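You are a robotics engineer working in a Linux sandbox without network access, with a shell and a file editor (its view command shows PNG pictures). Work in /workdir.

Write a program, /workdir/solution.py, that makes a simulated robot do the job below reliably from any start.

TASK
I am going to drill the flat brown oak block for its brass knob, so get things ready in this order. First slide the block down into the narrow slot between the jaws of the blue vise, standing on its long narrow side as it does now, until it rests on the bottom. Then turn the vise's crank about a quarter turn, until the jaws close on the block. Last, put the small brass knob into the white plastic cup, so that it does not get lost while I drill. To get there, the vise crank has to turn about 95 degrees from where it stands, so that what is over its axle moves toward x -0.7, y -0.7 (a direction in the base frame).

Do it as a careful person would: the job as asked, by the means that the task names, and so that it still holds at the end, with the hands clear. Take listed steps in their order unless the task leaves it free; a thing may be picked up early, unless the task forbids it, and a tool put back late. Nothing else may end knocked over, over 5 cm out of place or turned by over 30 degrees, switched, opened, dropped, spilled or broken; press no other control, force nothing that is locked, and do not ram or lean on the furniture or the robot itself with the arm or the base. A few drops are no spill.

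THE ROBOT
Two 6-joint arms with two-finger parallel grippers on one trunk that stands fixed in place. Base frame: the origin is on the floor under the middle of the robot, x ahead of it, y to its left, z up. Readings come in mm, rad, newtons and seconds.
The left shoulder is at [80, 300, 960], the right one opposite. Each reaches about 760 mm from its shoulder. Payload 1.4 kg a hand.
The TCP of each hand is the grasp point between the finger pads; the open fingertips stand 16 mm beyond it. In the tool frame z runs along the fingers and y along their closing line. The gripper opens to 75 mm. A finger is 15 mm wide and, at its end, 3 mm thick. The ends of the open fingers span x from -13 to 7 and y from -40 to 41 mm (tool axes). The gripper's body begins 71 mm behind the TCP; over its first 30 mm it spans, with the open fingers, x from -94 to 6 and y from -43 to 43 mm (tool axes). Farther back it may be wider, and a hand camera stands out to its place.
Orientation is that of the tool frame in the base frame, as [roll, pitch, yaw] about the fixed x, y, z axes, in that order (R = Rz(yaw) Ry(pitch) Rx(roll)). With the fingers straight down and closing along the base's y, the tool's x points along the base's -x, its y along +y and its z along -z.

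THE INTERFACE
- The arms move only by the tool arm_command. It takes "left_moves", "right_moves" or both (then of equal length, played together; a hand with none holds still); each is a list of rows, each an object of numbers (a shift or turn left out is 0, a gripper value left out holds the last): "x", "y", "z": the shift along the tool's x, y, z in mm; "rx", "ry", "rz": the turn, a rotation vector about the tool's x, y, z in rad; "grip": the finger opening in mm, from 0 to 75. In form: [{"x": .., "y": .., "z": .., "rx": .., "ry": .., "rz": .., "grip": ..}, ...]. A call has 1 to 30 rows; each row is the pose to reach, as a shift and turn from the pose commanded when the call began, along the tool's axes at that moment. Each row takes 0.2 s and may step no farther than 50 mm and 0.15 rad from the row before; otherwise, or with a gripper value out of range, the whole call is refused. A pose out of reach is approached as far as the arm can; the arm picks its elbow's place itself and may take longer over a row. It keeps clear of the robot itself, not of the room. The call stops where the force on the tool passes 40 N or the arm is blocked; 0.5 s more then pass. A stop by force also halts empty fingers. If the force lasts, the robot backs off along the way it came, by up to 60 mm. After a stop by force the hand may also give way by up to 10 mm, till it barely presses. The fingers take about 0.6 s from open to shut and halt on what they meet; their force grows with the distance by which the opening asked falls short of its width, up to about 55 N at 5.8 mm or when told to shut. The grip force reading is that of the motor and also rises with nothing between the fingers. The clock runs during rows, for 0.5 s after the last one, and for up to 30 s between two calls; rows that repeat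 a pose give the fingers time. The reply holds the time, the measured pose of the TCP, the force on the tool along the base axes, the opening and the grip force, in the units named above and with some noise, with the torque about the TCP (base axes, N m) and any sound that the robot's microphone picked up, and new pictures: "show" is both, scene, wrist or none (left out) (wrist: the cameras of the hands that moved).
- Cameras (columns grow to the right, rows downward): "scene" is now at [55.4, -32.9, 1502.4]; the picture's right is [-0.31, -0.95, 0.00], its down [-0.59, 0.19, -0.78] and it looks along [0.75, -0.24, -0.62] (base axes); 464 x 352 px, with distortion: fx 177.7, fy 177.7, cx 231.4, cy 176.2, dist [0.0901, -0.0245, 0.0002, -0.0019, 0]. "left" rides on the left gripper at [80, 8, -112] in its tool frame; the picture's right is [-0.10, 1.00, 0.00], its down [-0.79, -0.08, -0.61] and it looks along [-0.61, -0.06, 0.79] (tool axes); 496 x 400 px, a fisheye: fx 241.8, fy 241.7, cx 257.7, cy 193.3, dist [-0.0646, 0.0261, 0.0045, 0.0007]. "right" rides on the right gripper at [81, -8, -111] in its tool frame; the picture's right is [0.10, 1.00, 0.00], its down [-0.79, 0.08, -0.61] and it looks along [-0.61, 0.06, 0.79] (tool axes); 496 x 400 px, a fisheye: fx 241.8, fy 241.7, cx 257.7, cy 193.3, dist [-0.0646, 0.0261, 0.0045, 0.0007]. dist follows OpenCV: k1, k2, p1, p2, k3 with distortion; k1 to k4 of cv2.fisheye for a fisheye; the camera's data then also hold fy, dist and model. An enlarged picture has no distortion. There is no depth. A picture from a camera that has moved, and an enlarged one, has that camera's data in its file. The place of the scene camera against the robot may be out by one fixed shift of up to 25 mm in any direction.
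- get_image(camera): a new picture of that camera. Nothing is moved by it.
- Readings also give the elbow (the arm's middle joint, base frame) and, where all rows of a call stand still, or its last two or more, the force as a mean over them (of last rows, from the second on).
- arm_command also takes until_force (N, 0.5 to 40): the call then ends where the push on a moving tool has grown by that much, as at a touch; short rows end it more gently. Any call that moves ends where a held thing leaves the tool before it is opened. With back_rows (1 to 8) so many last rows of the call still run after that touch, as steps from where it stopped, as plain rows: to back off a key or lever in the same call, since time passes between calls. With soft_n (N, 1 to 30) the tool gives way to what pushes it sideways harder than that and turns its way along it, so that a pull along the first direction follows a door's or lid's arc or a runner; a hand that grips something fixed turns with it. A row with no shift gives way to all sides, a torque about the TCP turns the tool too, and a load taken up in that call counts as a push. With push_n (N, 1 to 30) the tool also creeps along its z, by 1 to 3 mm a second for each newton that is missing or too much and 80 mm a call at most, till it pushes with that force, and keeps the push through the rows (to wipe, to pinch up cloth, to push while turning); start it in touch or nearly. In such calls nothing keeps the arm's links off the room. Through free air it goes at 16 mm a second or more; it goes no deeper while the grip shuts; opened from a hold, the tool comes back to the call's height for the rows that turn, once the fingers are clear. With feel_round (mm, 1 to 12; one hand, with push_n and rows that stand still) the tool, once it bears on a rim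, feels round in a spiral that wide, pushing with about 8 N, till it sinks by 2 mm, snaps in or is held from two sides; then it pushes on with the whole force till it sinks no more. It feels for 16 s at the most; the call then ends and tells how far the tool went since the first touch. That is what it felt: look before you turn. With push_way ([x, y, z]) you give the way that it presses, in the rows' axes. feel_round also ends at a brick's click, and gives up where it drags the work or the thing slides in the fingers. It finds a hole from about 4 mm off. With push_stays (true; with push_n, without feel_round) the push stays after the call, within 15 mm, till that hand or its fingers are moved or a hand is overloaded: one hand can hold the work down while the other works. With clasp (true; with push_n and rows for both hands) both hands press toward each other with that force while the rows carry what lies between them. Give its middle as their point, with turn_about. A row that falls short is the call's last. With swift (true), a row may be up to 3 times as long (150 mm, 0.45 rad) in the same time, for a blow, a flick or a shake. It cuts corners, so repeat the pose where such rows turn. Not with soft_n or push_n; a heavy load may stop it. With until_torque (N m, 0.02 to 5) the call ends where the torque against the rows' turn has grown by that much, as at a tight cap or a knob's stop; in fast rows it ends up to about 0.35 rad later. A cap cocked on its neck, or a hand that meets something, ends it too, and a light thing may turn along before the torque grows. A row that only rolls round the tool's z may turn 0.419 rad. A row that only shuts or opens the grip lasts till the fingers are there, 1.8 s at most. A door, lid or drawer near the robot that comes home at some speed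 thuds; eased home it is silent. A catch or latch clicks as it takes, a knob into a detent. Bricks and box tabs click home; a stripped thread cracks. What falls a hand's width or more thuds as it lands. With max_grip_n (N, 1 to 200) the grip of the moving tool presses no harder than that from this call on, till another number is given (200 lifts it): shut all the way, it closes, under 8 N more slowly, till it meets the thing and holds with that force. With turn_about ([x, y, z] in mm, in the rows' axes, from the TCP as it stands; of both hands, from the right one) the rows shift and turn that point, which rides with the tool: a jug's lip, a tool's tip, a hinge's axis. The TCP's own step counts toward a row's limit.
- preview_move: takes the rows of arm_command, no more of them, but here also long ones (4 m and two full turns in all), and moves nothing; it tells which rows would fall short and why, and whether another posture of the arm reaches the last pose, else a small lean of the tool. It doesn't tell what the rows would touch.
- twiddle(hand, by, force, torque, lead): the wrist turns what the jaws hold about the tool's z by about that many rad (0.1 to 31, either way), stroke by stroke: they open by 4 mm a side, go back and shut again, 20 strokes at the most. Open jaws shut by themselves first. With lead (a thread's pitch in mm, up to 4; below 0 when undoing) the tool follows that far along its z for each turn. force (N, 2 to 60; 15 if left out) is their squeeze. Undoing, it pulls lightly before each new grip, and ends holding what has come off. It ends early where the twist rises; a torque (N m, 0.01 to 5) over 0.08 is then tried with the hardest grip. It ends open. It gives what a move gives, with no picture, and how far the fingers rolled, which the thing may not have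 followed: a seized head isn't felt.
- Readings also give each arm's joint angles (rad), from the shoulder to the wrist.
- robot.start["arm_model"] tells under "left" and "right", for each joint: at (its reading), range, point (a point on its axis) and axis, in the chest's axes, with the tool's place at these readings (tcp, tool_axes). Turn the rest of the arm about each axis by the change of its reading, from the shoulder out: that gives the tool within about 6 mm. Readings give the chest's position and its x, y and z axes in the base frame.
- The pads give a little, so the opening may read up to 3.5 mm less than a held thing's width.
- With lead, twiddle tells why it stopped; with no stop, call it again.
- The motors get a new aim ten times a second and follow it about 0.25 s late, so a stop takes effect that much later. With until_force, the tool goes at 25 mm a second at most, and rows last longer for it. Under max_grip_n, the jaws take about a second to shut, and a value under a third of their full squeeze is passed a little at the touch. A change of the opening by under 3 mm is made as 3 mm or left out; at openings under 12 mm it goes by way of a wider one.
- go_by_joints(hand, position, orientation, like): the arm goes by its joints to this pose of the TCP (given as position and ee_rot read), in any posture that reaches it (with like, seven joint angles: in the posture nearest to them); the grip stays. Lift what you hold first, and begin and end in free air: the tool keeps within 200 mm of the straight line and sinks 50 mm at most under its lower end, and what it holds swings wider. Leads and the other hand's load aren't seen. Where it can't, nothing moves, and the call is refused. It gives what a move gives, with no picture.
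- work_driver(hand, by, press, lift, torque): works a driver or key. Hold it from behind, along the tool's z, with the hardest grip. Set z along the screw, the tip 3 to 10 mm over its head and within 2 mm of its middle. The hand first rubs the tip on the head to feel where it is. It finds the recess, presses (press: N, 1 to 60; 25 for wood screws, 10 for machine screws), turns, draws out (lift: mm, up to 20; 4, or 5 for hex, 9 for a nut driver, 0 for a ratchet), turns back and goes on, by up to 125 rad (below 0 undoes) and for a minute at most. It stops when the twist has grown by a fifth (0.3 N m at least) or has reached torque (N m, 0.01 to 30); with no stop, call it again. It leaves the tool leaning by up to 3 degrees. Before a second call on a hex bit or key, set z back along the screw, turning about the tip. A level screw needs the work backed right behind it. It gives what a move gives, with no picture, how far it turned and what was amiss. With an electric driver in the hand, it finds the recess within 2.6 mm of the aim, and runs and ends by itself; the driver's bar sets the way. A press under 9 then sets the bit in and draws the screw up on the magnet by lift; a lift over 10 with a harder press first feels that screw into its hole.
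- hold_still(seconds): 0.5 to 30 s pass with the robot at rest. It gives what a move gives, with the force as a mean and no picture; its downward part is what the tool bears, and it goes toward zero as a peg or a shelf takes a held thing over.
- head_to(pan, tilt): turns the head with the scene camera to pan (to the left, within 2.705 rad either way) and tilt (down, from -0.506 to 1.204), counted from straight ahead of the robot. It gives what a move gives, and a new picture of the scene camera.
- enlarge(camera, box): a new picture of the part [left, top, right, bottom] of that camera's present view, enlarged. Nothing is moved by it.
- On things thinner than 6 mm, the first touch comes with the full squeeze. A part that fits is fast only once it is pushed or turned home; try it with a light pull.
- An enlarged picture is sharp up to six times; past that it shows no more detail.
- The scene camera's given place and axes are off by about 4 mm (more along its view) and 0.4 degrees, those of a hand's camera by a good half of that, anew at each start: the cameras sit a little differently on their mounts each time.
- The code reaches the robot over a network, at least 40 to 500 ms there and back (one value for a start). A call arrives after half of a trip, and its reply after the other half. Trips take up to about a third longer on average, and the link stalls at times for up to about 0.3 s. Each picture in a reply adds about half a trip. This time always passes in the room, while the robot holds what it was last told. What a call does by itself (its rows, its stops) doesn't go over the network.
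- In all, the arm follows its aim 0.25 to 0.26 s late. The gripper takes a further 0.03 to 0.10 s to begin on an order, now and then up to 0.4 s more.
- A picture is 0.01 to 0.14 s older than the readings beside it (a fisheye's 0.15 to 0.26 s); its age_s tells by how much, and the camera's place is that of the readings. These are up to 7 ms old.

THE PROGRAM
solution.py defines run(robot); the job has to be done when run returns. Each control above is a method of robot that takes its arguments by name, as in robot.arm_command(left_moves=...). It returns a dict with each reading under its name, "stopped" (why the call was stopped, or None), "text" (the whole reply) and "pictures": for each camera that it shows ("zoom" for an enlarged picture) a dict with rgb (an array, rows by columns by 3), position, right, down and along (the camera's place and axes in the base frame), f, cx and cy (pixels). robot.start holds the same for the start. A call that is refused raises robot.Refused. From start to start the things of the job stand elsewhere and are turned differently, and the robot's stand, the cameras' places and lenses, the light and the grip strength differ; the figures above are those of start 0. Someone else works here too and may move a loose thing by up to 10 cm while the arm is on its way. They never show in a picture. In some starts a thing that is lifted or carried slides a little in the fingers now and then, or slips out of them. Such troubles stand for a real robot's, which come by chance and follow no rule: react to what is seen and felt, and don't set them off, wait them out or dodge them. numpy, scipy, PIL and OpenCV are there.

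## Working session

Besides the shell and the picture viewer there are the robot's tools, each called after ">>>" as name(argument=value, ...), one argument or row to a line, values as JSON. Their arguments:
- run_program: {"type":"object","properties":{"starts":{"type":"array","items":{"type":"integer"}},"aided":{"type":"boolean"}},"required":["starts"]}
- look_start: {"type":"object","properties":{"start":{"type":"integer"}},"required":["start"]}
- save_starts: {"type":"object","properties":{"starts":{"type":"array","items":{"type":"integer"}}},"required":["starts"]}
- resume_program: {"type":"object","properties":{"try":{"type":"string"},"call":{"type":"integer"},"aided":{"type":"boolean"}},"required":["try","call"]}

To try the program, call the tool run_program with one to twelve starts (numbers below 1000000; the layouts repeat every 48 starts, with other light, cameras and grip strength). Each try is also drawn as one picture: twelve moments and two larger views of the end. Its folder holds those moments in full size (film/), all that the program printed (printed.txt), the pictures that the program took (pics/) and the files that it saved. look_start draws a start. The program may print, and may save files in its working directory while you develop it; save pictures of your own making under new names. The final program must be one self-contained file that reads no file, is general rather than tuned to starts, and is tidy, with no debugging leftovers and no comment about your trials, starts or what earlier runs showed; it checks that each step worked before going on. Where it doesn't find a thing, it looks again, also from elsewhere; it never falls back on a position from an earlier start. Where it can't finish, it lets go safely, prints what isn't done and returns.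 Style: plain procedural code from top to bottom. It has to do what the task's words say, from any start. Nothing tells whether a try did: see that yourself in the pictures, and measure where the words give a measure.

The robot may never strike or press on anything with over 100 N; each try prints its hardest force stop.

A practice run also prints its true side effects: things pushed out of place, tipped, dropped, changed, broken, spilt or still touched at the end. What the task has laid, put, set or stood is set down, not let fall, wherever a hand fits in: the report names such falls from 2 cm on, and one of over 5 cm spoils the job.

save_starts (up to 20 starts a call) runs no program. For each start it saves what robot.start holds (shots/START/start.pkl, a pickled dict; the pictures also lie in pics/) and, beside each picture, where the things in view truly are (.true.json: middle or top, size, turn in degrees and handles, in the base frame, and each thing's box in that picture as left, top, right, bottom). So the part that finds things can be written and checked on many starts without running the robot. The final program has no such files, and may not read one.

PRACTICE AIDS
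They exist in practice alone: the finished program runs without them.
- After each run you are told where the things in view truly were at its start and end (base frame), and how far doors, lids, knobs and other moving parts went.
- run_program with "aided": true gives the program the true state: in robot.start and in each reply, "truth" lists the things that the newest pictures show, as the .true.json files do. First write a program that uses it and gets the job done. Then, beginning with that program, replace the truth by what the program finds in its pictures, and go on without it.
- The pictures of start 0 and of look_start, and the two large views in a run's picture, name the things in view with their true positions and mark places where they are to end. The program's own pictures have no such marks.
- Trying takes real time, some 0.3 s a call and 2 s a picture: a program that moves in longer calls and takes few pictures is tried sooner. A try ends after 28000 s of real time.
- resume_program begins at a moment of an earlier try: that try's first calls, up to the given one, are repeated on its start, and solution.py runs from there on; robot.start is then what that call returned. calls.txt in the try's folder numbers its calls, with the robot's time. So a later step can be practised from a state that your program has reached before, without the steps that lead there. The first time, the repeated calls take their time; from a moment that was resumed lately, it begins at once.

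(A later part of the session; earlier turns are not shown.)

```bash
cd /workdir; cat src/g_crank.py src/h_knob.py src/z_run.py; cat hooks.py; cat sumrun.sh lg.sh
```

```text
# ---------------------------------------------------------------- the crank

CRANK_TURN, CRANK_SLACK = rad(95), rad(7)
CRANK_PULL, CRANK_DRAG = 27, 0.12
HANDLE = shift(-196, 0, CRANK_RADIUS)


def look_at_crank(robot):
    """Note the crank's pose as the head camera sees it, and return its angle from straight up."""
    for margin in (50, 110):
        view = close_up(robot, apply(world["vise"], [(-190, -90, -110), (-190, 90, 60)]), margin)
        support, angle = best_of(crank_in(view, guess) for guess in rad(np.arange(-180, 180, 30)))
        if support > 0.6:
            world["crank"] = crank_pose(world["vise"], angle)
            return wrap(angle)
    raise Trouble("the crank is not to be seen")


def hand_angle():
    """How far round the crank's axle the left hand is from straight above it."""
    _, y, z = (inv(world["vise"] @ AXLE) @ tool_pose("left"))[:3, 3]
    return np.arctan2(-y, z)


def crank_grip(start, end):
    """The left tool's pose on the crank: fingers as straight along the handle as the arm can keep through the turn."""
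    boxes = obstacles(["crank"])
    for pitch in rad((82, 75)):
        grip = HANDLE @ turn(-np.pi / 4 * X) @ tool(0, pitch)
        poses = [crank_pose(world["vise"], angle) @ shift(-back) @ grip
                 for angle in np.linspace(start, end, 5) for back in (0, 50)]
        if leeway("left", poses, boxes, opening=50) > 28:
            break
    return grip


def lead_handle(robot, grip, angles, pulls):
    """Lead the handle through these angles while pulling along it with these forces."""
    path = []
    for angle, pull in np.broadcast(angles, pulls):
        crank = crank_pose(world["vise"], angle)
        q = joints_for("left", crank @ grip)[0]
        path.append(q + force_lag("left", q, (0, 0, 0), -pull * crank[:3, :3] @ (1, CRANK_DRAG, 0)))
    follow(robot, "left", path, free=False)


def grip_on_handle():
    return inv(crank_pose(world["vise"], hand_angle())) @ tool_pose("left")


def reading_ahead(robot):
    """How far the loaded hand's reading runs ahead of the crank, as the hand's camera shows."""
    error, read = arms["left"]["error"], hand_angle()
    world["crank"] = crank_pose(world["vise"], read - rad(4))
    sight(robot, "left", "crank", first=True)
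    arms["left"]["error"] = error
    return read - turn_of(inv(world["vise"]) @ world["crank"])[0]


def wind(robot, goal):
    """Turn the gripped crank on. A steady pull takes up the spindle's play, so that the jaw follows without jumping."""
    arm, axle = arms["left"], world["vise"][:3, 0]
    grip, aim, pull, ahead = grip_on_handle(), hand_angle(), CRANK_PULL - 3, None
    lead_handle(robot, grip, aim, np.linspace(0, pull, 13)[1:])
    for _ in range(40):
        if ahead is None and hand_angle() > goal - rad(9):
            ahead = reading_ahead(robot)
        rest = goal + (ahead or 0) - hand_angle()
        if rest < rad(0.7) or aim > hand_angle() + rad(20) or arm["adrift"]:
            break
        grip = between(grip, grip_on_handle(), 0.6)
        lack = CRANK_PULL - arm["force"] @ axle
        pulls = np.linspace(pull, np.clip(pull + 0.6 * lack, 15, 40), 5)[1:]
        stretch = 0 if lack > 5 and pull < 40 else np.clip(rest, rad(1.5), rad(6.4))
        lead_handle(robot, grip, aim + stretch * np.linspace(0.25, 1, 4), pulls)
        aim, pull = aim + stretch, pulls[-1]
    lead_handle(robot, grip, aim, np.linspace(pull, np.clip(pull - arm["force"] @ axle, 0, 10), 16)[1:])


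def nudge(robot, goal):
    """Push a shaking crank on in short steps, with its handle loose between the fingers."""
    grip, aim = grip_on_handle(), hand_angle()
    while aim < goal + rad(10) and hand_angle() < goal:
        lead_handle(robot, grip, aim + rad(np.arange(1, 7)), 0)
        aim += rad(6)


def turn_crank(robot, goal):
    """One go at the crank, unless it is there already. Returns whether it has reached the goal angle."""
    arm, angle = arms["left"], look_at_crank(robot)
    if wrap(goal - angle) < CRANK_SLACK:
        return True
    grip = crank_grip(angle, goal)
    close_in(robot, "left", "crank", [grip @ shift(0, 0, -back) for back in (95, 50, 0)], 60)
    if not 17 < set_grip(robot, "left", 0, max_grip_n=200) < 25:
        raise Trouble("the fingers did not close on the crank's handle")
    lag = arm["lag"]
    for _ in range(4):
        try:
            wind(robot, goal + rad(2))
            break
        except Collision as stop:
            arm["lag"] = lag
            if "blocked" not in str(stop):
                open_fingers(robot, "left", 34)
                nudge(robot, goal)
                break
    open_fingers(robot, "left", 55)
    world["crank"] = crank_pose(world["vise"], hand_angle())
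    withdraw(robot, "left", 0, 62)
    return wrap(goal - look_at_crank(robot)) < CRANK_SLACK


# ---------------------------------------------------------------- the knob

PINCH = np.array([-1.5, 0, 10.5])
KNOB_OPENING, CUP_OPENING = 56, 42


def knob_poses():
    """The tool's poses, from the knob, on the way to a pinch of its thick part: as steep as the arm can reach."""
    knob = world["knob"]
    pinch = apply(knob, (0, 0, -4))
    plans = []
    for askew, pitch in itertools.product(rad((0, 15, -15, 30, -30, 45, -45)), rad((25, 32, 39, 46, 52))):
        grip = shift(pinch) @ tool(from_shoulder(knob) + askew, pitch) @ shift(-PINCH)
        poses = [shift(rise * Z) @ grip @ shift(0, 0, -back) for rise, back in ((70, 40), (25, 15), (5, 0), (-7, 0))]
        room = min(leeway("right", poses, obstacles(["knob"]), fingers=False),
                   leeway("right", poses, obstacles(["knob"], bench=False), opening=KNOB_OPENING))
        oblique = abs(knob[:3, 2] @ grip[:3, 1] * (knob[:3, 2] @ np.cross(Z, grip[:3, 1])))
        plans.append((min(room, 22) - 10 * abs(askew) - 5 * pitch - 25 * oblique, [inv(knob) @ pose for pose in poses]))
    rating, poses = best_of(plans)
    if rating < -20:
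        raise Trouble("the knob can't be gripped where it is")
    return poses


def take_knob(robot):
    """Go down round the knob until the fingertips rest on the bench, and lift it."""
    *approach, grip = knob_poses()
    close_in(robot, "right", "knob", approach, KNOB_OPENING)
    move(robot, "right", world["knob"] @ grip, step=4, tries=1, free=False)
    must_see(robot, "right", "knob")
    grasp(robot, "right", "knob", 10, 38)
    move(robot, "right", shift(20 * Z) @ tool_pose("right") @ shift(0, 0, -15), step=8, tries=1)


def room_in_cup(pose):
    """How far the hand stays from the cup's wall, for a pose from the cup's middle."""
    balls = hand_balls("right", CUP_OPENING)
    x, y, z = apply(pose, balls[:, :3]).T
    wall = np.clip(z, -50, 50)
    return (np.hypot(np.hypot(x, y) - 39 - 0.06 * wall, z - wall) - balls[:, 3]).min()


def cup_entry():
    """The tool's poses, from the cup, over the rim and as deep inside as the hand fits."""
    cup, boxes = world["cup"], obstacles(["cup"])
    entries = []
    for pitch, ahead in itertools.product(rad(np.arange(20, 91, 5)), (0, 5, 10)):
        over = shift(0, 0, 50 + 32) @ turn(from_shoulder(cup) * Z) @ shift(ahead) @ tool(0, pitch) @ shift(-PINCH)
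        if room_in_cup(over) > 8:
            poses = (shift(0, 0, -depth) @ over for depth in range(0, 100, 4))
            inside = list(itertools.takewhile(lambda pose: room_in_cup(pose) > 7, poses))[-1]
            room = leeway("right", [cup @ over, cup @ inside], boxes)
            if room > 5:
                entries.append((2 * min(room, 15) - inside[2, 3] - 0.3 * ahead, (over, inside)))
    if not entries:
        raise Trouble("the cup is out of reach")
    return best_of(entries)[1]


def lower_into_cup(robot):
    over, inside = cup_entry()
    start, goal = tool_pose("right"), world["cup"] @ over
    before = shift(-70 * turn(from_shoulder(goal) * Z)[:3, 0] + 15 * Z) @ goal
    if leeway("right", [between(start, before, share) for share in (0.2, 0.4, 0.6, 0.8)], obstacles(), opening=35) < 20:
        travel(robot, "right", joints_for("right", before)[0])
    move(robot, "right", before, step=18)
    must_see(robot, "right", "cup", first=True)
    over, inside = cup_entry()
    move(robot, "right", world["cup"] @ over, step=15, within=2)
    must_see(robot, "right", "cup")
    move(robot, "right", world["cup"] @ between(over, inside, 0.6), step=8, within=2)
    move(robot, "right", world["cup"] @ inside, step=6, tries=1)
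    if norm((held_pose() - world["cup"])[:2, 3]) > 22:
        raise Trouble("the knob is not over the cup's opening")
    bear(-1)
    let_go(robot, CUP_OPENING)
    move(robot, "right", shift(15 * Z) @ world["cup"] @ over, step=10, tries=1)
    move(robot, "right", before, tries=1)
    park(robot, "right")


def knob_is_in_cup(robot):
    """Whether the knob was last known within the cup's rim, and is not to be seen on the bench."""
    last = world.pop("knob", None)
    find_on_bench(robot, "cup")
    if last is None or norm((last - world["cup"])[:2, 3]) > 35 or search_bench(robot, "knob"):
        return False
    world["knob"] = last
    return True


def knob_into_cup(robot):
    """One go at the knob, unless it is in the cup already. Returns whether it is in."""
    if knob_is_in_cup(robot):
        return True
    if not arms["right"]["held"]:
        find_on_bench(robot, "knob")
        take_knob(robot)
    lower_into_cup(robot)
    return knob_is_in_cup(robot)


# ---------------------------------------------------------------- the job

def put_back(robot):
    """Set the held thing down where it was taken from."""
    place, here = arms[holder()]["resting_place"], held_pose()
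    near = norm((here - place)[:2, 3]) < 40 or here[2, 3] < place[2, 3] + 35
    height = place[2, 3] + 20 if near else in_slot(0, JAW_TOP + 14)[2, 3]
    for pose in (here, place):
        goals = [shift((height - pose[2, 3]) * Z - back * world["vise"][:3, 1]) @ pose for back in range(0, 100, 5)]
        carry(robot, next((goal for goal in goals if spare_reach(goal) > 0), goals[0]), step=15, tries=1)
    set_down(robot, place)
    let_go(robot)


def clear_hands(robot, keep):
    """Back out of the work and park. The hand sets down what it holds unless that is the thing to keep."""
    for hand, arm in arms.items():
        if arm["held"] and arm["held"][0] != keep:
            put_back(robot)
        if not is_parked(hand):
            if not arm["held"]:
                open_fingers(robot, hand, max(arm["opening"], 50))
            withdraw(robot, hand, 40 if hand == "right" and abs(arm["read"][2, 1]) < 0.7 else 0, 70)


def recover(robot, keep=None):
    for _ in range(3):
        try:
            return clear_hands(robot, keep)
        except (Trouble, robot.Refused) as trouble:
            print("While clearing the hands:", trouble)


def persist(robot, step, patience):
    """Repeat a step until it reports success. Each go uses up patience: more if it ends in trouble, most in a collision."""
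    while patience > 0:
        try:
            if step(robot):
                return True
            patience -= 1
        except (Trouble, robot.Refused) as trouble:
            print("Trouble:", trouble)
            patience -= 6 if isinstance(trouble, Collision) else 2
            recover(robot, keep="knob" if patience > 0 else None)
            if not isinstance(trouble, OutOfReach):
                for arm in arms.values():
                    arm["error"] = np.zeros(6)
    return False


def survey(robot):
    raise_and_park_both(robot)
    find_vise(robot)
    world["crank goal"] = look_at_crank(robot) + CRANK_TURN
    return True


def run(robot):
    note(robot.start)
    for arm in arms.values():
        arm["command"] = arm["read"]
    steps = [("the block is not in the vise", block_into_vise, 16),
             ("the crank is not turned", lambda robot: turn_crank(robot, world["crank goal"]), 8),
             ("the knob is not in the cup", knob_into_cup, 12)]
    if persist(robot, survey, 6):
        while steps and persist(robot, *steps[0][1:]):
            steps.pop(0)
    undone = [complaint for complaint, _, _ in steps]
    if not undone and not block_is_in_slot(robot):
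        undone = ["the block is no longer in the vise"]
    print("Not done: " + ", ".join(undone) + "." if undone else "Done.")

# ---- DEV HOOKS
import time as _time, traceback as _tb
np.set_printoptions(suppress=True,precision=1,linewidth=200)
TR={}; NOW=[0]; NC=[0]; LAST={}
class Spy:
    def __init__(s,r): s.r=r; s.start=r.start; s.Refused=r.Refused; s.take(r.start)
    def take(s,x):
        t=x.get('truth')
        if t:
            for y in (t.get('things',t) if isinstance(t,dict) else t): TR[y['name']]=dict(y,t=x.get('t',NOW[0]))
        NOW[0]=x.get('t',NOW[0])
        if 'out of reach' in x.get('text',''): P('OOR',[l for l in x['text'].split('\n') if 'out of reach' in l][0][:5]+x['text'].split('as far as the arm can:')[1].split('\n')[0][-110:])
        if x.get('stopped'): P('STOP',x['stopped'][:110])
        return x
    def __getattr__(s,k):
        def f(**a): NC[0]+=1; return s.take(getattr(s.r,k)(**a))
        return f
LOG=[]
def P(*a):
    LOG.append('%5.1f c%d '%(NOW[0],NC[0])+' '.join(str(x) for x in a)); open('log.txt','a').write(LOG[-1]+'\n')
def tv():
    t=TR['vise jaws']; v=np.array(t['top'],float)
    for c in [(731.3,-66.4),(731.3,4.3),(695.9,-31.1),(766.6,39.6)]:
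        if norm(v[:2]-c)<2: v[:2]=c
    return shift(v)@turn(rad(t['yaw']+90)*Z)
KEY={'block':'oak block','knob':'cabinet knob','cup':'oil measuring cup'}
def belief(name):
    h=holder() and arms[holder()]['held']; p=held_pose() if h and h[0]==name else world.get(name)
    if p is None: return '-'
    q=inv(world['vise'])@p
    if name=='crank': return 'angle %.1f'%np.degrees(turn_of(q)[0])+(' true %s jaw %s'%(TR['vise crank']['now'],TR.get('vise jaw',{}).get('now')) if 'vise crank' in TR else '')
    s='%s'%q[:3,3]+(' yaw %.1f tilt %.1f'%(np.degrees(wrap(heading(q[:3,0])-np.pi/2,np.pi)),np.degrees(np.arccos(min(1,abs(q[2,2]))))) if name=='block' else '')
    t=TR.get(KEY[name])
    if t and 'vise jaws' in TR:
        s+=' | true %s'%apply(inv(tv()),t['centre'])+(' yaw %.0f tilt %.0f'%(np.degrees(wrap(rad(t['yaw'])-heading(tv()[:3,1]),np.pi)),t.get('tilt',0)) if name=='block' else '')+(' old' if NOW[0]-t['t']>1.5 else '')
    return s
def draw(v,shapes,poses,cam):
    im=np.asarray(v['rgb'])[:,:,::-1].copy(); m=outline(v,shapes,inv(cam)@np.array(poses),5)
    if len(m['body']):
        o,g=edge_offsets(v,m,2.5)
        for u,k in zip(m['pixel'],g&(abs(o)<2)): cv2.circle(im,(int(round(u[0]*4)),int(round(u[1]*4))),4,(0,255,0) if k else (0,0,255),-1,cv2.LINE_AA,2)
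    return im
_fit=fit
def fit(views,shapes,layout,*a,**k):
    x,s=_fit(views,shapes,layout,*a,**k); LAST.update(lay0=layout(0*x),views=views,shapes=shapes,lay=layout(x),x=x,s=s); return x,s
def snap(tag):
    for i,(v,c) in enumerate(zip(LAST['views'],LAST['lay'][0])): cv2.imwrite('o%03d_%s%d.png'%(NC[0],tag,i),draw(v,LAST['shapes'],LAST['lay'][1],c))
def hook(name,after=None,before=None):
    if name not in globals(): return
    g=globals()[name]
    def f(*a,**k):
        if before: before(*a,**k)
        try: r=g(*a,**k)
        except Trouble as e:
            if not getattr(e,'told',0): P('TROUBLE in',name,str(e)[:80]); e.told=1
            raise
        if after: after(r,*a,**k)
        return r
    globals()[name]=f
def _sight(r,robot,hand,name,*a,**k):
    e=arms[hand]['error']; P('sight' if r else 'NOSIGHT',name,'sup',' '.join('%.2f'%x for x in LAST['s'][:,:2].ravel()),'d',LAST['x'][:3],'S%.0f'%norm((inv(LAST['lay'][1][2])@LAST['lay'][1][0]-inv(LAST['lay0'][1][2])@LAST['lay0'][1][0])[:3,3]),'err',e[:3],np.degrees(e[3:]),belief(name),'KNOB '+belief('knob') if name=='cup' else ''); snap(name)
def _move(r,robot,hand,goal,**k):
    m=tool_pose(hand); P('  move',apply(inv(world['vise']),goal[:3,3]).round(),'miss',inv(world['vise'])[:3,:3]@(m-goal)[:3,3],'%.1f'%np.degrees(norm(turn_of(inv(m)@goal))),'lag',(1000*arms[hand]['lag']).round(),'F',arms[hand]['force'].round())
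hook('sight',_sight); hook('move',_move)
_send=send
def send(robot,hand,commands,**k):
    q0=arms[hand]['q']; lag=arms[hand]['lag']; _send(robot,hand,commands,**k)
    open('fol.txt','a').write(' '.join('%.4f'%x for x in np.r_[NC[0],SIDE[hand],len(commands),bool(arms[hand]['held']),q0,commands[-1],arms[hand]['q'],arms[hand]['way'],lag])+'\n')
hook('search_bench',lambda r,robot,name,*a,**k:P('find',name,r,belief(name)))
hook('block_is_in_slot',lambda r,robot:P('inslot',r,'%.2f'%LAST['s'][0,0],belief('block')))
hook('push_block',None,lambda robot,p:P('PUSH',(inv(world['vise'])@p[3])[:3,3],(inv(world['vise'])@p[-1])[:3,3]))
hook('set_grip',lambda r,robot,hand,o,**k:P('grip',o,'->',r))
_follow=follow
def follow(robot,hand,path,*a,**k):
    LAST['path']=path; return _follow(robot,hand,path,*a,**k)
def _tr(r,robot,hand,q):
    b=obstacles(); c=[clearance(hand,x,b) for x in LAST['path']]; P('travel',hand,len(c),'room %.0f %.0f %.0f'%(c[0],min(c),c[-1]))
hook('travel',_tr)
hook('turning_place',lambda r,h,e,g:P(h,'plan askew %.0f pitch %.0f back %.0f to'%(np.degrees(heading(g[:3,2])),np.degrees(np.arccos(-g[2,2])),-g[0,3]),(inv(world['vise'])@r)[:3,3]))
hook('look_at_crank',lambda r,robot:P('crank',belief('crank')))
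hook('wind',lambda r,robot,goal:P('wound read %.1f'%np.degrees(hand_angle()),belief('crank')))
hook('take_knob')
GT=[0]
def _g(r,robot,*a): GT[0]=NOW[0]
hook('grasp',_g)
def _fg(hand):
    if arms[hand]['opening']<33 and not(arms[hand]['opening']>31):
        n=arms[hand]['held'][0]; P('SLIP',n,'%.1f s after grip'%(NOW[0]-GT[0]),belief(n)); print(LOG[-1][:130])
hook('forget_held',None,_fg)
hook('let_go',lambda r,*a,**k:P('released'))
for _n in ('take_block','slide_into_slot','block_into_vise','survey','turn_crank','knob_into_cup','turn_block','lower_into_cup','clear_hands'): hook(_n)
_run=run
def run(robot):
    robot=Spy(robot)
    try: _run(robot)
    except Exception: P(_tb.format_exc()[-900:]); print('CRASH',LOG[-1][-150:].replace('\n',' '))
    P('end'); print('t %.0f calls %d'%(NOW[0],NC[0]),'; '.join(l.replace('stopped in ','').replace('the force on the tool passed its limit at','')[:75] for l in LOG if 'STOP' in l)[:300])
#!/bin/bash
for d in /workdir/runs/$1_*; do echo "== ${d##*_} $(cat $d/res.txt 2>/dev/null)"; grep -E "OOR|STOP|TROUBLE|NOSIGHT|SLIP" $d/log.txt | grep -v " c1 " | sed 's/stopped in //; s/the force on the tool passed its limit at//' | cut -c1-120 | head -${2:-6}; done
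#!/bin/bash
# lg.sh run_start fromcall tocall [grep]
awk -v a=$2 -v b=$3 '{c=substr($2,2)+0} $2 ~ /^c[0-9]/ && c>=a && c<=b' runs/$1/log.txt | sed 's/  */ /g; s/\[ /[/g; s/\. / /g; s/\.\]/]/g; s/ lag \[[^]]*\]//; s/ err \[[^]]*\] \[[^]]*\]//' | grep -E "${4:-.}" | cut -c1-170
```

>>> run_program(
  starts=[121,122,123,124,125,127,128,129,130,131],
  aided=true,
)

```text
start 121: the program ran to its end; ended at 138 s after 132 calls; force stops 0; side effects: none; picture: runs/058_start121/film.png
truly, at the start (base frame, mm): oak block middle [596.0, -224.0, 917.0], turned -173.0 degrees; vise jaws top [731.0, -66.0, 958.0], turned -135.0 degrees; vise crank middle [625.0, 40.0, 960.0], turned to 0.0 degrees (shut 0.0, open 360.0); cabinet knob middle [441.0, -375.0, 893.0], turned 119.0 degrees; oil measuring cup middle [648.0, -393.0, 930.0], turned -20.0 degrees; drive sprocket middle [489.0, -472.0, 886.0], turned 45.0 degrees; drive sprocket middle [390.0, -571.0, 886.0], turned 45.0 degrees; rag cabinet top drawer middle [631.0, -419.0, 713.0], slid to -0.0 (shut 0.0, open 392.0); valve cover middle [539.0, -663.0, 902.0], turned 45.0 degrees; vise jaw middle [700.0, -35.0, 968.0], slid to 0.0 (shut 0.0, open 42.0)
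truly, at the end (base frame, mm): oak block middle [734.0, -65.0, 995.0], turned -133.0 degrees; vise crank middle [605.0, 18.0, 926.0], turned to 97.2 degrees (shut 0.0, open 360.0); cabinet knob middle [659.0, -386.0, 897.0], turned 122.0 degrees; oil measuring cup middle [651.0, -392.0, 930.0], turned -18.0 degrees; drive sprocket middle [390.0, -571.0, 886.0], turned 45.0 degrees; drive sprocket middle [489.0, -472.0, 886.0], turned 45.0 degrees; valve cover middle [539.0, -663.0, 902.0], turned 45.0 degrees
truly, parts that move: vise crank turns from 0 (shut) to 360 (open) degrees: 0 at the start, 0 to 97.2 on the way, 97.2 at the end; rag cabinet top drawer slides from 0 (shut) to 392 (open) mm: -0 at the start, -0 to -0 on the way, -0 at the end; vise jaw slides from 0 (shut) to 42 (open) mm: 0 at the start, 0 to 1.2 on the way, 1.2 at the end; rag cabinet second drawer slides from 0 (shut) to 392 (open) mm: 0 at the start, 0 to 0 on the way, 0 at the end; spray bottle trigger turns from 0 (shut) to 20 (open) degrees: -0 at the start, -0 to -0 on the way, -0 at the end
Done.
t 137 calls 132

start 122: the program ran to its end; ended at 266 s after 165 calls; force stops 0; side effects: none; picture: runs/058_start122/film.png
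truly, at the start (base frame, mm): oak block middle [574.0, -56.0, 917.0], turned -81.0 degrees; vise jaws top [564.0, 270.0, 958.0], turned -90.0 degrees; vise crank middle [413.0, 270.0, 960.0], turned to 0.0 degrees (shut 0.0, open 360.0); cabinet knob middle [571.0, -201.0, 893.0], turned -32.0 degrees; oil measuring cup middle [726.0, -144.0, 930.0], turned -142.0 degrees; vise jaw middle [519.0, 270.0, 968.0], slid to 0.0 (shut 0.0, open 42.0); drive sprocket middle [680.0, -314.0, 886.0], turned 90.0 degrees; drive sprocket middle [680.0, -454.0, 886.0], turned 90.0 degrees; sponge middle [734.0, 321.0, 896.0]
truly, at the end (base frame, mm): oak block middle [565.0, 272.0, 995.0], turned -95.0 degrees; vise crank middle [415.0, 240.0, 926.0], turned to 97.9 degrees (shut 0.0, open 360.0); cabinet knob middle [741.0, -141.0, 897.0], turned -39.0 degrees; oil measuring cup middle [731.0, -142.0, 930.0], turned -142.0 degrees; vise jaw middle [521.0, 270.0, 968.0], slid to 1.3 (shut 0.0, open 42.0)
truly, parts that move: vise crank turns from 0 (shut) to 360 (open) degrees: 0 at the start, -1.6 to 98 on the way, 97.9 at the end; vise jaw slides from 0 (shut) to 42 (open) mm: 0 at the start, 0 to 1.3 on the way, 1.3 at the end; rag cabinet top drawer slides from 0 (shut) to 392 (open) mm: -0 at the start, -0 to -0 on the way, -0 at the end; spray bottle trigger turns from 0 (shut) to 20 (open) degrees: -0 at the start, -0 to -0 on the way, -0 at the end
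Done.
t 263 calls 165

start 123: the program ran to its end; ended at 258 s after 196 calls; force stops 0; side effects: none; picture: runs/058_start123/film.png
truly, at the start (base frame, mm): oak block middle [554.0, -206.0, 917.0], turned 73.0 degrees; vise jaws top [696.0, -31.0, 958.0], turned -135.0 degrees; vise crank middle [589.0, 75.0, 960.0], turned to 0.0 degrees (shut 0.0, open 360.0); cabinet knob middle [463.0, -332.0, 893.0], turned -109.0 degrees; oil measuring cup middle [571.0, -363.0, 930.0], turned -4.0 degrees; drive sprocket middle [363.0, -528.0, 886.0], turned 45.0 degrees; drive sprocket middle [264.0, -626.0, 886.0], turned 45.0 degrees; rag cabinet top drawer middle [596.0, -384.0, 713.0], slid to -0.0 (shut 0.0, open 392.0); vise jaw middle [664.0, 0.0, 968.0], slid to 0.0 (shut 0.0, open 42.0); valve cover middle [413.0, -718.0, 902.0], turned 45.0 degrees
truly, at the end (base frame, mm): oak block middle [699.0, -32.0, 995.0], turned 46.0 degrees; vise crank middle [569.0, 53.0, 927.0], turned to 96.3 degrees (shut 0.0, open 360.0); cabinet knob middle [592.0, -371.0, 898.0], turned -106.0 degrees; oil measuring cup middle [577.0, -363.0, 930.0], turned -4.0 degrees; drive sprocket middle [264.0, -626.0, 886.0], turned 45.0 degrees; drive sprocket middle [363.0, -528.0, 886.0], turned 45.0 degrees; valve cover middle [413.0, -718.0, 902.0], turned 45.0 degrees; washer heat dial middle [-37.0, -784.0, 800.0], turned to -0.0 degrees (shut 0.0, open 80.0)
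truly, parts that move: vise crank turns from 0 (shut) to 360 (open) degrees: 0 at the start, 0 to 96.3 on the way, 96.3 at the end; rag cabinet top drawer slides from 0 (shut) to 392 (open) mm: -0 at the start, -0 to -0 on the way, -0 at the end; vise jaw slides from 0 (shut) to 42 (open) mm: 0 at the start, 0 to 1.3 on the way, 1.3 at the end; spray bottle trigger turns from 0 (shut) to 20 (open) degrees: -0 at the start, -0 to -0 on the way, -0 at the end; rag cabinet second drawer slides from 0 (shut) to 392 (open) mm: 0 at the start, 0 to 0 on the way, 0 at the end; washer heat dial turns from 0 (shut) to 80 (open) degrees: -0 at the start, -0 to -0 on the way, -0 at the end
Trouble: the fingers did not close on the knob
211.4 c160 SLIP knob 2.1 s after grip [  36.8 -391.2  -30.3] | true [  32.5 -391.6  -65. ]
Trouble: the knob has slipped out of the fingers
Done.
t 257 calls 196 142.3 c109 STOP row 4 (left hand): the arm was blocked (hand on something o; 183.2 c138 STOP row 1 (right hand): the held thing left the tool; the comma; 211.4 c160 STOP row 5 (right hand): the held thing left the tool; the comma

start 124: the program ran to its end; ended at 194 s after 166 calls; force stops 0; side effects: none; picture: runs/058_start124/film.png
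truly, at the start (base frame, mm): oak block middle [642.0, -106.0, 917.0], turned 68.0 degrees; vise jaws top [731.0, 4.0, 958.0], turned -135.0 degrees; vise crank middle [625.0, 111.0, 960.0], turned to 0.0 degrees (shut 0.0, open 360.0); cabinet knob middle [512.0, -348.0, 893.0], turned 125.0 degrees; oil measuring cup middle [732.0, -244.0, 930.0], turned -93.0 degrees; drive sprocket middle [461.0, -430.0, 886.0], turned 45.0 degrees; drive sprocket middle [362.0, -529.0, 886.0], turned 45.0 degrees; rag cabinet top drawer middle [631.0, -349.0, 713.0], slid to -0.0 (shut 0.0, open 392.0); valve cover middle [511.0, -621.0, 902.0], turned 45.0 degrees; vise jaw middle [700.0, 36.0, 968.0], slid to 0.0 (shut 0.0, open 42.0)
truly, at the end (base frame, mm): oak block middle [734.0, 2.0, 995.0], turned 46.0 degrees; vise crank middle [605.0, 89.0, 926.0], turned to 97.0 degrees (shut 0.0, open 360.0); cabinet knob middle [750.0, -239.0, 897.0], turned 124.0 degrees; oil measuring cup middle [735.0, -243.0, 930.0], turned -92.0 degrees; drive sprocket middle [362.0, -529.0, 886.0], turned 45.0 degrees; drive sprocket middle [461.0, -430.0, 886.0], turned 45.0 degrees; valve cover middle [511.0, -621.0, 902.0], turned 45.0 degrees; washer heat dial middle [-1.0, -748.0, 800.0], turned to -0.0 degrees (shut 0.0, open 80.0)
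truly, parts that move: vise crank turns from 0 (shut) to 360 (open) degrees: 0 at the start, -0.2 to 97 on the way, 97 at the end; rag cabinet top drawer slides from 0 (shut) to 392 (open) mm: -0 at the start, -0 to -0 on the way, -0 at the end; vise jaw slides from 0 (shut) to 42 (open) mm: 0 at the start, 0 to 1.3 on the way, 1.3 at the end; washer heat dial turns from 0 (shut) to 80 (open) degrees: -0 at the start, -0 to -0 on the way, -0 at the end; spray bottle trigger turns from 0 (shut) to 20 (open) degrees: -0 at the start, -0 to -0 on the way, -0 at the end; rag cabinet second drawer slides from 0 (shut) to 392 (open) mm: 0 at the start, 0 to 0 on the way, 0 at the end; hand cleaner pump slides from 0 (shut) to 15 (open) mm: -0 at the start, -0 to -0 on the way, -0 at the end
Done.
t 194 calls 166

start 125: the program ran to its end; ended at 213 s after 169 calls; force stops 0; side effects: none; picture: runs/058_start125/film.png
truly, at the start (base frame, mm): oak block middle [605.0, -143.0, 917.0], turned -115.0 degrees; vise jaws top [731.0, 4.0, 958.0], turned -135.0 degrees; vise crank middle [625.0, 111.0, 960.0], turned to 0.0 degrees (shut 0.0, open 360.0); cabinet knob middle [561.0, -301.0, 893.0], turned -110.0 degrees; oil measuring cup middle [704.0, -302.0, 930.0], turned -115.0 degrees; drive sprocket middle [468.0, -423.0, 886.0], turned 45.0 degrees; drive sprocket middle [369.0, -522.0, 886.0], turned 45.0 degrees; rag cabinet top drawer middle [631.0, -349.0, 713.0], slid to -0.0 (shut 0.0, open 392.0); valve cover middle [518.0, -614.0, 902.0], turned 45.0 degrees; vise jaw middle [700.0, 36.0, 968.0], slid to 0.0 (shut 0.0, open 42.0)
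truly, at the end (base frame, mm): oak block middle [734.0, 6.0, 995.0], turned -134.0 degrees; vise crank middle [605.0, 89.0, 926.0], turned to 98.0 degrees (shut 0.0, open 360.0); cabinet knob middle [716.0, -302.0, 897.0], turned -110.0 degrees; oil measuring cup middle [706.0, -302.0, 930.0], turned -116.0 degrees; drive sprocket middle [369.0, -522.0, 886.0], turned 45.0 degrees; drive sprocket middle [468.0, -423.0, 886.0], turned 45.0 degrees; valve cover middle [518.0, -614.0, 902.0], turned 45.0 degrees; washer heat dial middle [-1.0, -748.0, 800.0], turned to -0.0 degrees (shut 0.0, open 80.0)
truly, parts that move: vise crank turns from 0 (shut) to 360 (open) degrees: 0 at the start, -0.1 to 98 on the way, 98 at the end; rag cabinet top drawer slides from 0 (shut) to 392 (open) mm: -0 at the start, -0 to -0 on the way, -0 at the end; vise jaw slides from 0 (shut) to 42 (open) mm: 0 at the start, 0 to 1.2 on the way, 1.2 at the end; washer heat dial turns from 0 (shut) to 80 (open) degrees: -0 at the start, -0 to -0 on the way, -0 at the end; spray bottle trigger turns from 0 (shut) to 20 (open) degrees: -0 at the start, -0 to -0 on the way, -0 at the end; rag cabinet second drawer slides from 0 (shut) to 392 (open) mm: 0 at the start, 0 to 0 on the way, 0 at the end; hand cleaner pump slides from 0 (shut) to 15 (open) mm: -0 at the start, -0 to -0 on the way, -0 at the end
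Trouble: the knob is not where it was
Done.
t 212 calls 169

start 127: the program ran to its end; ended at 210 s after 157 calls; force stops 0; side effects: none; picture: runs/058_start127/film.png
truly, at the start (base frame, mm): oak block middle [593.0, -151.0, 917.0], turned 57.0 degrees; vise jaws top [731.0, 4.0, 958.0], turned -135.0 degrees; vise crank middle [625.0, 111.0, 960.0], turned to 0.0 degrees (shut 0.0, open 360.0); cabinet knob middle [557.0, -298.0, 893.0], turned 135.0 degrees; oil measuring cup middle [630.0, -394.0, 930.0], turned 44.0 degrees; drive sprocket middle [389.0, -502.0, 886.0], turned 45.0 degrees; drive sprocket middle [290.0, -601.0, 886.0], turned 45.0 degrees; rag cabinet top drawer middle [631.0, -349.0, 713.0], slid to -0.0 (shut 0.0, open 392.0); vise jaw middle [700.0, 36.0, 968.0], slid to 0.0 (shut 0.0, open 42.0); valve cover middle [438.0, -693.0, 902.0], turned 45.0 degrees
truly, at the end (base frame, mm): oak block middle [734.0, 2.0, 995.0], turned 46.0 degrees; vise crank middle [605.0, 89.0, 927.0], turned to 95.5 degrees (shut 0.0, open 360.0); cabinet knob middle [652.0, -394.0, 902.0], turned 101.0 degrees; oil measuring cup middle [635.0, -396.0, 930.0], turned 43.0 degrees; drive sprocket middle [290.0, -601.0, 886.0], turned 45.0 degrees; drive sprocket middle [389.0, -502.0, 886.0], turned 45.0 degrees; valve cover middle [438.0, -693.0, 902.0], turned 45.0 degrees; washer heat dial middle [-1.0, -748.0, 800.0], turned to -0.0 degrees (shut 0.0, open 80.0)
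truly, parts that move: vise crank turns from 0 (shut) to 360 (open) degrees: 0 at the start, -0.4 to 95.5 on the way, 95.5 at the end; rag cabinet top drawer slides from 0 (shut) to 392 (open) mm: -0 at the start, -0 to -0 on the way, -0 at the end; vise jaw slides from 0 (shut) to 42 (open) mm: 0 at the start, 0 to 1.1 on the way, 1.1 at the end; washer heat dial turns from 0 (shut) to 80 (open) degrees: -0 at the start, -0 to -0 on the way, -0 at the end; spray bottle trigger turns from 0 (shut) to 20 (open) degrees: -0 at the start, -0 to -0 on the way, -0 at the end; rag cabinet second drawer slides from 0 (shut) to 392 (open) mm: 0 at the start, 0 to 0 on the way, 0 at the end
Done.
t 209 calls 157

start 128: the program ran to its end; ended at 221 s after 179 calls; force stops 0; side effects: none; picture: runs/058_start128/film.png
truly, at the start (base frame, mm): oak block middle [647.0, -111.0, 917.0], turned 81.0 degrees; vise jaws top [731.0, 4.0, 958.0], turned -135.0 degrees; vise crank middle [625.0, 111.0, 960.0], turned to 0.0 degrees (shut 0.0, open 360.0); cabinet knob middle [558.0, -206.0, 893.0], turned 21.0 degrees; oil measuring cup middle [697.0, -293.0, 930.0], turned 59.0 degrees; drive sprocket middle [493.0, -398.0, 886.0], turned 45.0 degrees; drive sprocket middle [394.0, -497.0, 886.0], turned 45.0 degrees; rag cabinet top drawer middle [631.0, -349.0, 713.0], slid to -0.0 (shut 0.0, open 392.0); valve cover middle [542.0, -589.0, 902.0], turned 45.0 degrees; vise jaw middle [700.0, 36.0, 968.0], slid to 0.0 (shut 0.0, open 42.0)
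truly, at the end (base frame, mm): oak block middle [736.0, 2.0, 995.0], turned 46.0 degrees; vise crank middle [605.0, 89.0, 926.0], turned to 97.7 degrees (shut 0.0, open 360.0); cabinet knob middle [694.0, -301.0, 897.0], turned 60.0 degrees; oil measuring cup middle [697.0, -293.0, 930.0], turned 59.0 degrees; drive sprocket middle [394.0, -497.0, 886.0], turned 45.0 degrees; drive sprocket middle [493.0, -398.0, 886.0], turned 45.0 degrees; valve cover middle [542.0, -589.0, 902.0], turned 45.0 degrees; washer heat dial middle [-1.0, -748.0, 800.0], turned to -0.0 degrees (shut 0.0, open 80.0)
truly, parts that move: vise crank turns from 0 (shut) to 360 (open) degrees: 0 at the start, 0 to 97.7 on the way, 97.7 at the end; rag cabinet top drawer slides from 0 (shut) to 392 (open) mm: -0 at the start, -0 to -0 on the way, -0 at the end; vise jaw slides from 0 (shut) to 42 (open) mm: 0 at the start, 0 to 1.2 on the way, 1.2 at the end; washer heat dial turns from 0 (shut) to 80 (open) degrees: -0 at the start, -0 to -0 on the way, -0 at the end; rag cabinet second drawer slides from 0 (shut) to 392 (open) mm: 0 at the start, 0 to 0 on the way, 0 at the end; spray bottle trigger turns from 0 (shut) to 20 (open) degrees: -0 at the start, -0 to -0 on the way, -0 at the end
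Trouble: the knob is not where it was
Done.
t 220 calls 179

start 129: the program ran to its end; ended at 415 s after 539 calls; force stops 0; side effects: oak block on the floor; picture: runs/058_start129/film.png
truly, at the start (base frame, mm): oak block middle [497.0, -264.0, 917.0], turned -104.0 degrees; vise jaws top [731.0, 4.0, 958.0], turned -135.0 degrees; vise crank middle [625.0, 111.0, 960.0], turned to 0.0 degrees (shut 0.0, open 360.0); oil measuring cup middle [667.0, -238.0, 930.0], turned -121.0 degrees; drive sprocket middle [408.0, -483.0, 886.0], turned 45.0 degrees; drive sprocket middle [309.0, -582.0, 886.0], turned 45.0 degrees; rag cabinet top drawer middle [631.0, -349.0, 713.0], slid to -0.0 (shut 0.0, open 392.0); valve cover middle [457.0, -674.0, 902.0], turned 45.0 degrees; vise jaw middle [700.0, 36.0, 968.0], slid to 0.0 (shut 0.0, open 42.0)
truly, at the end (base frame, mm): oak block middle [289.0, -367.0, 15.0], turned -113.0 degrees; vise jaws top [731.0, 4.0, 958.0], turned -135.0 degrees; vise crank middle [625.0, 111.0, 960.0], turned to 0.0 degrees (shut 0.0, open 360.0); cabinet knob middle [451.0, -372.0, 893.0], turned -162.0 degrees; oil measuring cup middle [667.0, -238.0, 930.0], turned -121.0 degrees; drive sprocket middle [309.0, -582.0, 886.0], turned 45.0 degrees; drive sprocket middle [408.0, -483.0, 886.0], turned 45.0 degrees; valve cover middle [457.0, -674.0, 902.0], turned 45.0 degrees; washer heat dial middle [-1.0, -748.0, 800.0], turned to -0.0 degrees (shut 0.0, open 80.0)
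truly, parts that move: vise crank turns from 0 (shut) to 360 (open) degrees: 0 at the start, 0 to 0 on the way, 0 at the end; rag cabinet top drawer slides from 0 (shut) to 392 (open) mm: -0 at the start, -0 to -0 on the way, -0 at the end; vise jaw slides from 0 (shut) to 42 (open) mm: 0 at the start, 0 to 0 on the way, 0 at the end; washer heat dial turns from 0 (shut) to 80 (open) degrees: -0 at the start, -0 to -0 on the way, -0 at the end; spray bottle trigger turns from 0 (shut) to 20 (open) degrees: -0 at the start, -0 to -0 on the way, -0 at the end
 65.3 c60 SLIP block 5.6 s after grip [  18.3 -230.9  128. ] yaw -21.8 tilt 2.1 | true [  -8.5 -469.9 -876. ] yaw -21 tilt 127
Trouble: the block has slipped out of the fingers
Trouble: the block is not to be seen
Trouble: the block is not to be seen
Trouble: the block is not to be seen
Trouble: the block is not to be seen
Trouble: the block is not to be seen
Trouble: the block is not to be seen
Trouble: the block is not to be seen
Not done: the block is not in the vise, the crank is not turned, the knob is not in the cup.
t 415 calls 539  65.3 c60 STOP row 7 (right hand): the held thing left the tool; the comman

start 130: the program ran to its end; ended at 185 s after 174 calls; force stops 0; side effects: none; picture: runs/058_start130/film.png
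truly, at the start (base frame, mm): oak block middle [600.0, -135.0, 917.0], turned 45.0 degrees; vise jaws top [696.0, -31.0, 958.0], turned -135.0 degrees; vise crank middle [589.0, 75.0, 960.0], turned to 0.0 degrees (shut 0.0, open 360.0); cabinet knob middle [637.0, -295.0, 893.0], turned -11.0 degrees; oil measuring cup middle [671.0, -185.0, 930.0], turned 39.0 degrees; drive sprocket middle [466.0, -425.0, 886.0], turned 45.0 degrees; drive sprocket middle [367.0, -524.0, 886.0], turned 45.0 degrees; rag cabinet top drawer middle [596.0, -384.0, 713.0], slid to -0.0 (shut 0.0, open 392.0); valve cover middle [515.0, -616.0, 902.0], turned 45.0 degrees; vise jaw middle [664.0, 0.0, 968.0], slid to 0.0 (shut 0.0, open 42.0)
truly, at the end (base frame, mm): oak block middle [699.0, -32.0, 995.0], turned 47.0 degrees; vise crank middle [569.0, 53.0, 926.0], turned to 97.5 degrees (shut 0.0, open 360.0); cabinet knob middle [697.0, -180.0, 898.0], turned -165.0 degrees; oil measuring cup middle [680.0, -183.0, 930.0], turned 38.0 degrees; drive sprocket middle [367.0, -524.0, 886.0], turned 45.0 degrees; drive sprocket middle [466.0, -425.0, 886.0], turned 45.0 degrees; valve cover middle [515.0, -616.0, 902.0], turned 45.0 degrees; washer heat dial middle [-37.0, -784.0, 800.0], turned to -0.0 degrees (shut 0.0, open 80.0)
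truly, parts that move: vise crank turns from 0 (shut) to 360 (open) degrees: 0 at the start, -0.2 to 97.5 on the way, 97.5 at the end; rag cabinet top drawer slides from 0 (shut) to 392 (open) mm: -0 at the start, -0 to -0 on the way, -0 at the end; vise jaw slides from 0 (shut) to 42 (open) mm: 0 at the start, 0 to 1.3 on the way, 1.3 at the end; spray bottle trigger turns from 0 (shut) to 20 (open) degrees: -0 at the start, -0 to -0 on the way, -0 at the end; rag cabinet second drawer slides from 0 (shut) to 392 (open) mm: 0 at the start, 0 to 0 on the way, 0 at the end; washer heat dial turns from 0 (shut) to 80 (open) degrees: -0 at the start, -0 to -0 on the way, -0 at the end
Trouble: the knob is not where it was
Done.
t 185 calls 174

start 131: the program ran to its end; ended at 188 s after 159 calls; force stops 0; side effects: none; picture: runs/058_start131/film.png
truly, at the start (base frame, mm): oak block middle [585.0, -153.0, 917.0], turned 28.0 degrees; vise jaws top [731.0, 4.0, 958.0], turned -135.0 degrees; vise crank middle [625.0, 111.0, 960.0], turned to 0.0 degrees (shut 0.0, open 360.0); cabinet knob middle [501.0, -325.0, 893.0], turned -162.0 degrees; oil measuring cup middle [732.0, -264.0, 930.0], turned 25.0 degrees; drive sprocket middle [455.0, -436.0, 886.0], turned 45.0 degrees; drive sprocket middle [356.0, -535.0, 886.0], turned 45.0 degrees; rag cabinet top drawer middle [631.0, -349.0, 713.0], slid to -0.0 (shut 0.0, open 392.0); valve cover middle [505.0, -626.0, 902.0], turned 45.0 degrees; vise jaw middle [700.0, 36.0, 968.0], slid to 0.0 (shut 0.0, open 42.0)
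truly, at the end (base frame, mm): oak block middle [735.0, 6.0, 995.0], turned 47.0 degrees; vise crank middle [605.0, 89.0, 926.0], turned to 97.2 degrees (shut 0.0, open 360.0); cabinet knob middle [748.0, -266.0, 897.0], turned 116.0 degrees; oil measuring cup middle [739.0, -263.0, 930.0], turned 26.0 degrees; drive sprocket middle [356.0, -535.0, 886.0], turned 45.0 degrees; drive sprocket middle [455.0, -436.0, 886.0], turned 45.0 degrees; valve cover middle [505.0, -626.0, 902.0], turned 45.0 degrees; washer heat dial middle [-1.0, -748.0, 800.0], turned to -0.0 degrees (shut 0.0, open 80.0)
truly, parts that move: vise crank turns from 0 (shut) to 360 (open) degrees: 0 at the start, -0.3 to 97.2 on the way, 97.2 at the end; rag cabinet top drawer slides from 0 (shut) to 392 (open) mm: -0 at the start, -0 to -0 on the way, -0 at the end; vise jaw slides from 0 (shut) to 42 (open) mm: 0 at the start, 0 to 1.3 on the way, 1.3 at the end; washer heat dial turns from 0 (shut) to 80 (open) degrees: -0 at the start, -0 to -0 on the way, -0 at the end; spray bottle trigger turns from 0 (shut) to 20 (open) degrees: -0 at the start, -0 to -0 on the way, -0 at the end; rag cabinet second drawer slides from 0 (shut) to 392 (open) mm: 0 at the start, 0 to 0 on the way, 0 at the end; hand cleaner pump slides from 0 (shut) to 15 (open) mm: -0 at the start, -0 to -0 on the way, -0 at the end
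Done.
t 187 calls 159
```

```bash
cd /workdir; grep -H "SLIP block" runs/*/log.txt | sed 's/  */ /g' | cut -c1-190; ./lg.sh 058_start129 40 64
```

```text
runs/030_start15/log.txt: 60.2 c52 SLIP block 1.4 s after grip [ 38.4 -169. 22.5] yaw -44.7 tilt 4.1 | true [ 33.9 -174.4 -41. ] yaw -44 tilt 0
runs/042_start63/log.txt: 71.9 c66 SLIP block 3.2 s after grip [ 35.4 -173. 105.1] yaw -45.8 tilt 3.8 | true [-391. 47. -781.] yaw 19 tilt 71
runs/047_start70/log.txt: 32.5 c30 SLIP block 2.0 s after grip [ 8.1 -142.9 -1.4] yaw -0.0 tilt 2.3 | true [ 7.1 -145.5 -41. ] yaw 4 tilt 0
runs/048_start70/log.txt: 29.2 c26 SLIP block 1.8 s after grip [ 8.1 -143.5 -11.3] yaw 0.0 tilt 1.9 | true [ 7.8 -146.2 -41. ] yaw 0 tilt 0
runs/049_start83/log.txt: 66.9 c61 SLIP block 3.4 s after grip [ 31. -220. 128.9] yaw -44.9 tilt 2.0 | true [-154.1 -239.4 -219. ] yaw -57 tilt 151
runs/051_start118/log.txt: 68.6 c58 SLIP block 2.1 s after grip [ 18. -137.5 24. ] yaw -46.5 tilt 3.6 | true [ -5.7 -223.3 -63. ] yaw -76 tilt 90
runs/057_start119/log.txt: 74.8 c53 SLIP block 1.7 s after grip [ 33.6 -191.4 16.9] yaw -46.5 tilt 3.3 | true [ 31.8 -193.5 -41. ] yaw -47 tilt 0
runs/058_start129/log.txt: 65.3 c60 SLIP block 5.6 s after grip [ 18.3 -230.9 128. ] yaw -21.8 tilt 2.1 | true [ -8.5 -469.9 -876. ] yaw -21 tilt 127
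 43.7 c41 travel right 20 room 57 57 156
 43.7 c42 inslot False 0.06 [30.7 -360 -40.9] yaw -45.2 tilt 0.3 | true [28.3 -359.6 -41 ] yaw -44 tilt 0
 43.7 c44 find cup True [125.1 -218.4 -27.3] | true [125.9 -216.8 -28 ]
 43.7 c46 find knob True [66.8 -465.5 -63.6] | true [67.9 -464.3 -65 ]
 43.7 c48 find block True [27.5 -361 -39.7] yaw -44.2 tilt 0.0 | true [28.3 -359.6 -41 ] yaw -44 tilt 0
 47.6 c49 grip 58.0 -> 57.7
 53.6 c50 travel right 26 room 166 54 72
 53.6 c51 sight block sup 0.99 0.81 d [-4.3 -2.8 3.6] S7 [28.5 -361.4 -39.5] yaw -43.9 tilt 0.0 | true [28.3 -359.6 -41 ] yaw -44 tilt 0 
 55.1 c52 move [-33 -426 -5] miss [-0.6 0.3 0.3] 0.4 F [-4 1 3]
 55.1 c53 sight block sup 0.99 0.73 d [0.5 -0.3 -1.1] S3 [28.6 -362.4 -39.3] yaw -43.7 tilt 0.0 | true [28.3 -359.6 -41 ] yaw -44 tilt 0 
 57.7 c55 move [-2 -394 -8] miss [-0.1 -0.3 -0.8] 0.2 F [-3 0 0]
 57.7 c56 sight block sup 0.99 0.82 d [0.6 -0.4 -0.5] S1 [29 -362.7 -39.3] yaw -43.8 tilt 0.0 | true [28.3 -359.6 -41 ] yaw -44 tilt 0 
 59.7 c57 grip 0 -> 29.7
 61.1 c58 move [-1 -394 32] miss [0.5 -0.8 1.1] 0.1 F [1 2 -8]
 63.0 c59 move [-1 -394 144] miss [-0.5 -0.6 -2.4] 0.1 F [0 -1 -6]
 65.3 c60 STOP stopped in row 7 (right hand): the held thing left the tool; the commanded pose is now the measured one
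 65.3 c60 SLIP block 5.6 s after grip [18.3 -230.9 128 ] yaw -21.8 tilt 2.1 | true [-8.5 -469.9 -876 ] yaw -21 tilt 127
 65.3 c60 TROUBLE in move the block has slipped out of the fingers
 66.6 c61 grip 50 -> 50.0
 73.6 c63 travel right 20 room 65 65 157
 73.6 c64 inslot False 0.06 [18.3 -230.9 128 ] yaw -21.8 tilt 2.1 | true [-50.2 -575.3 -943 ] yaw 22 tilt 90
```

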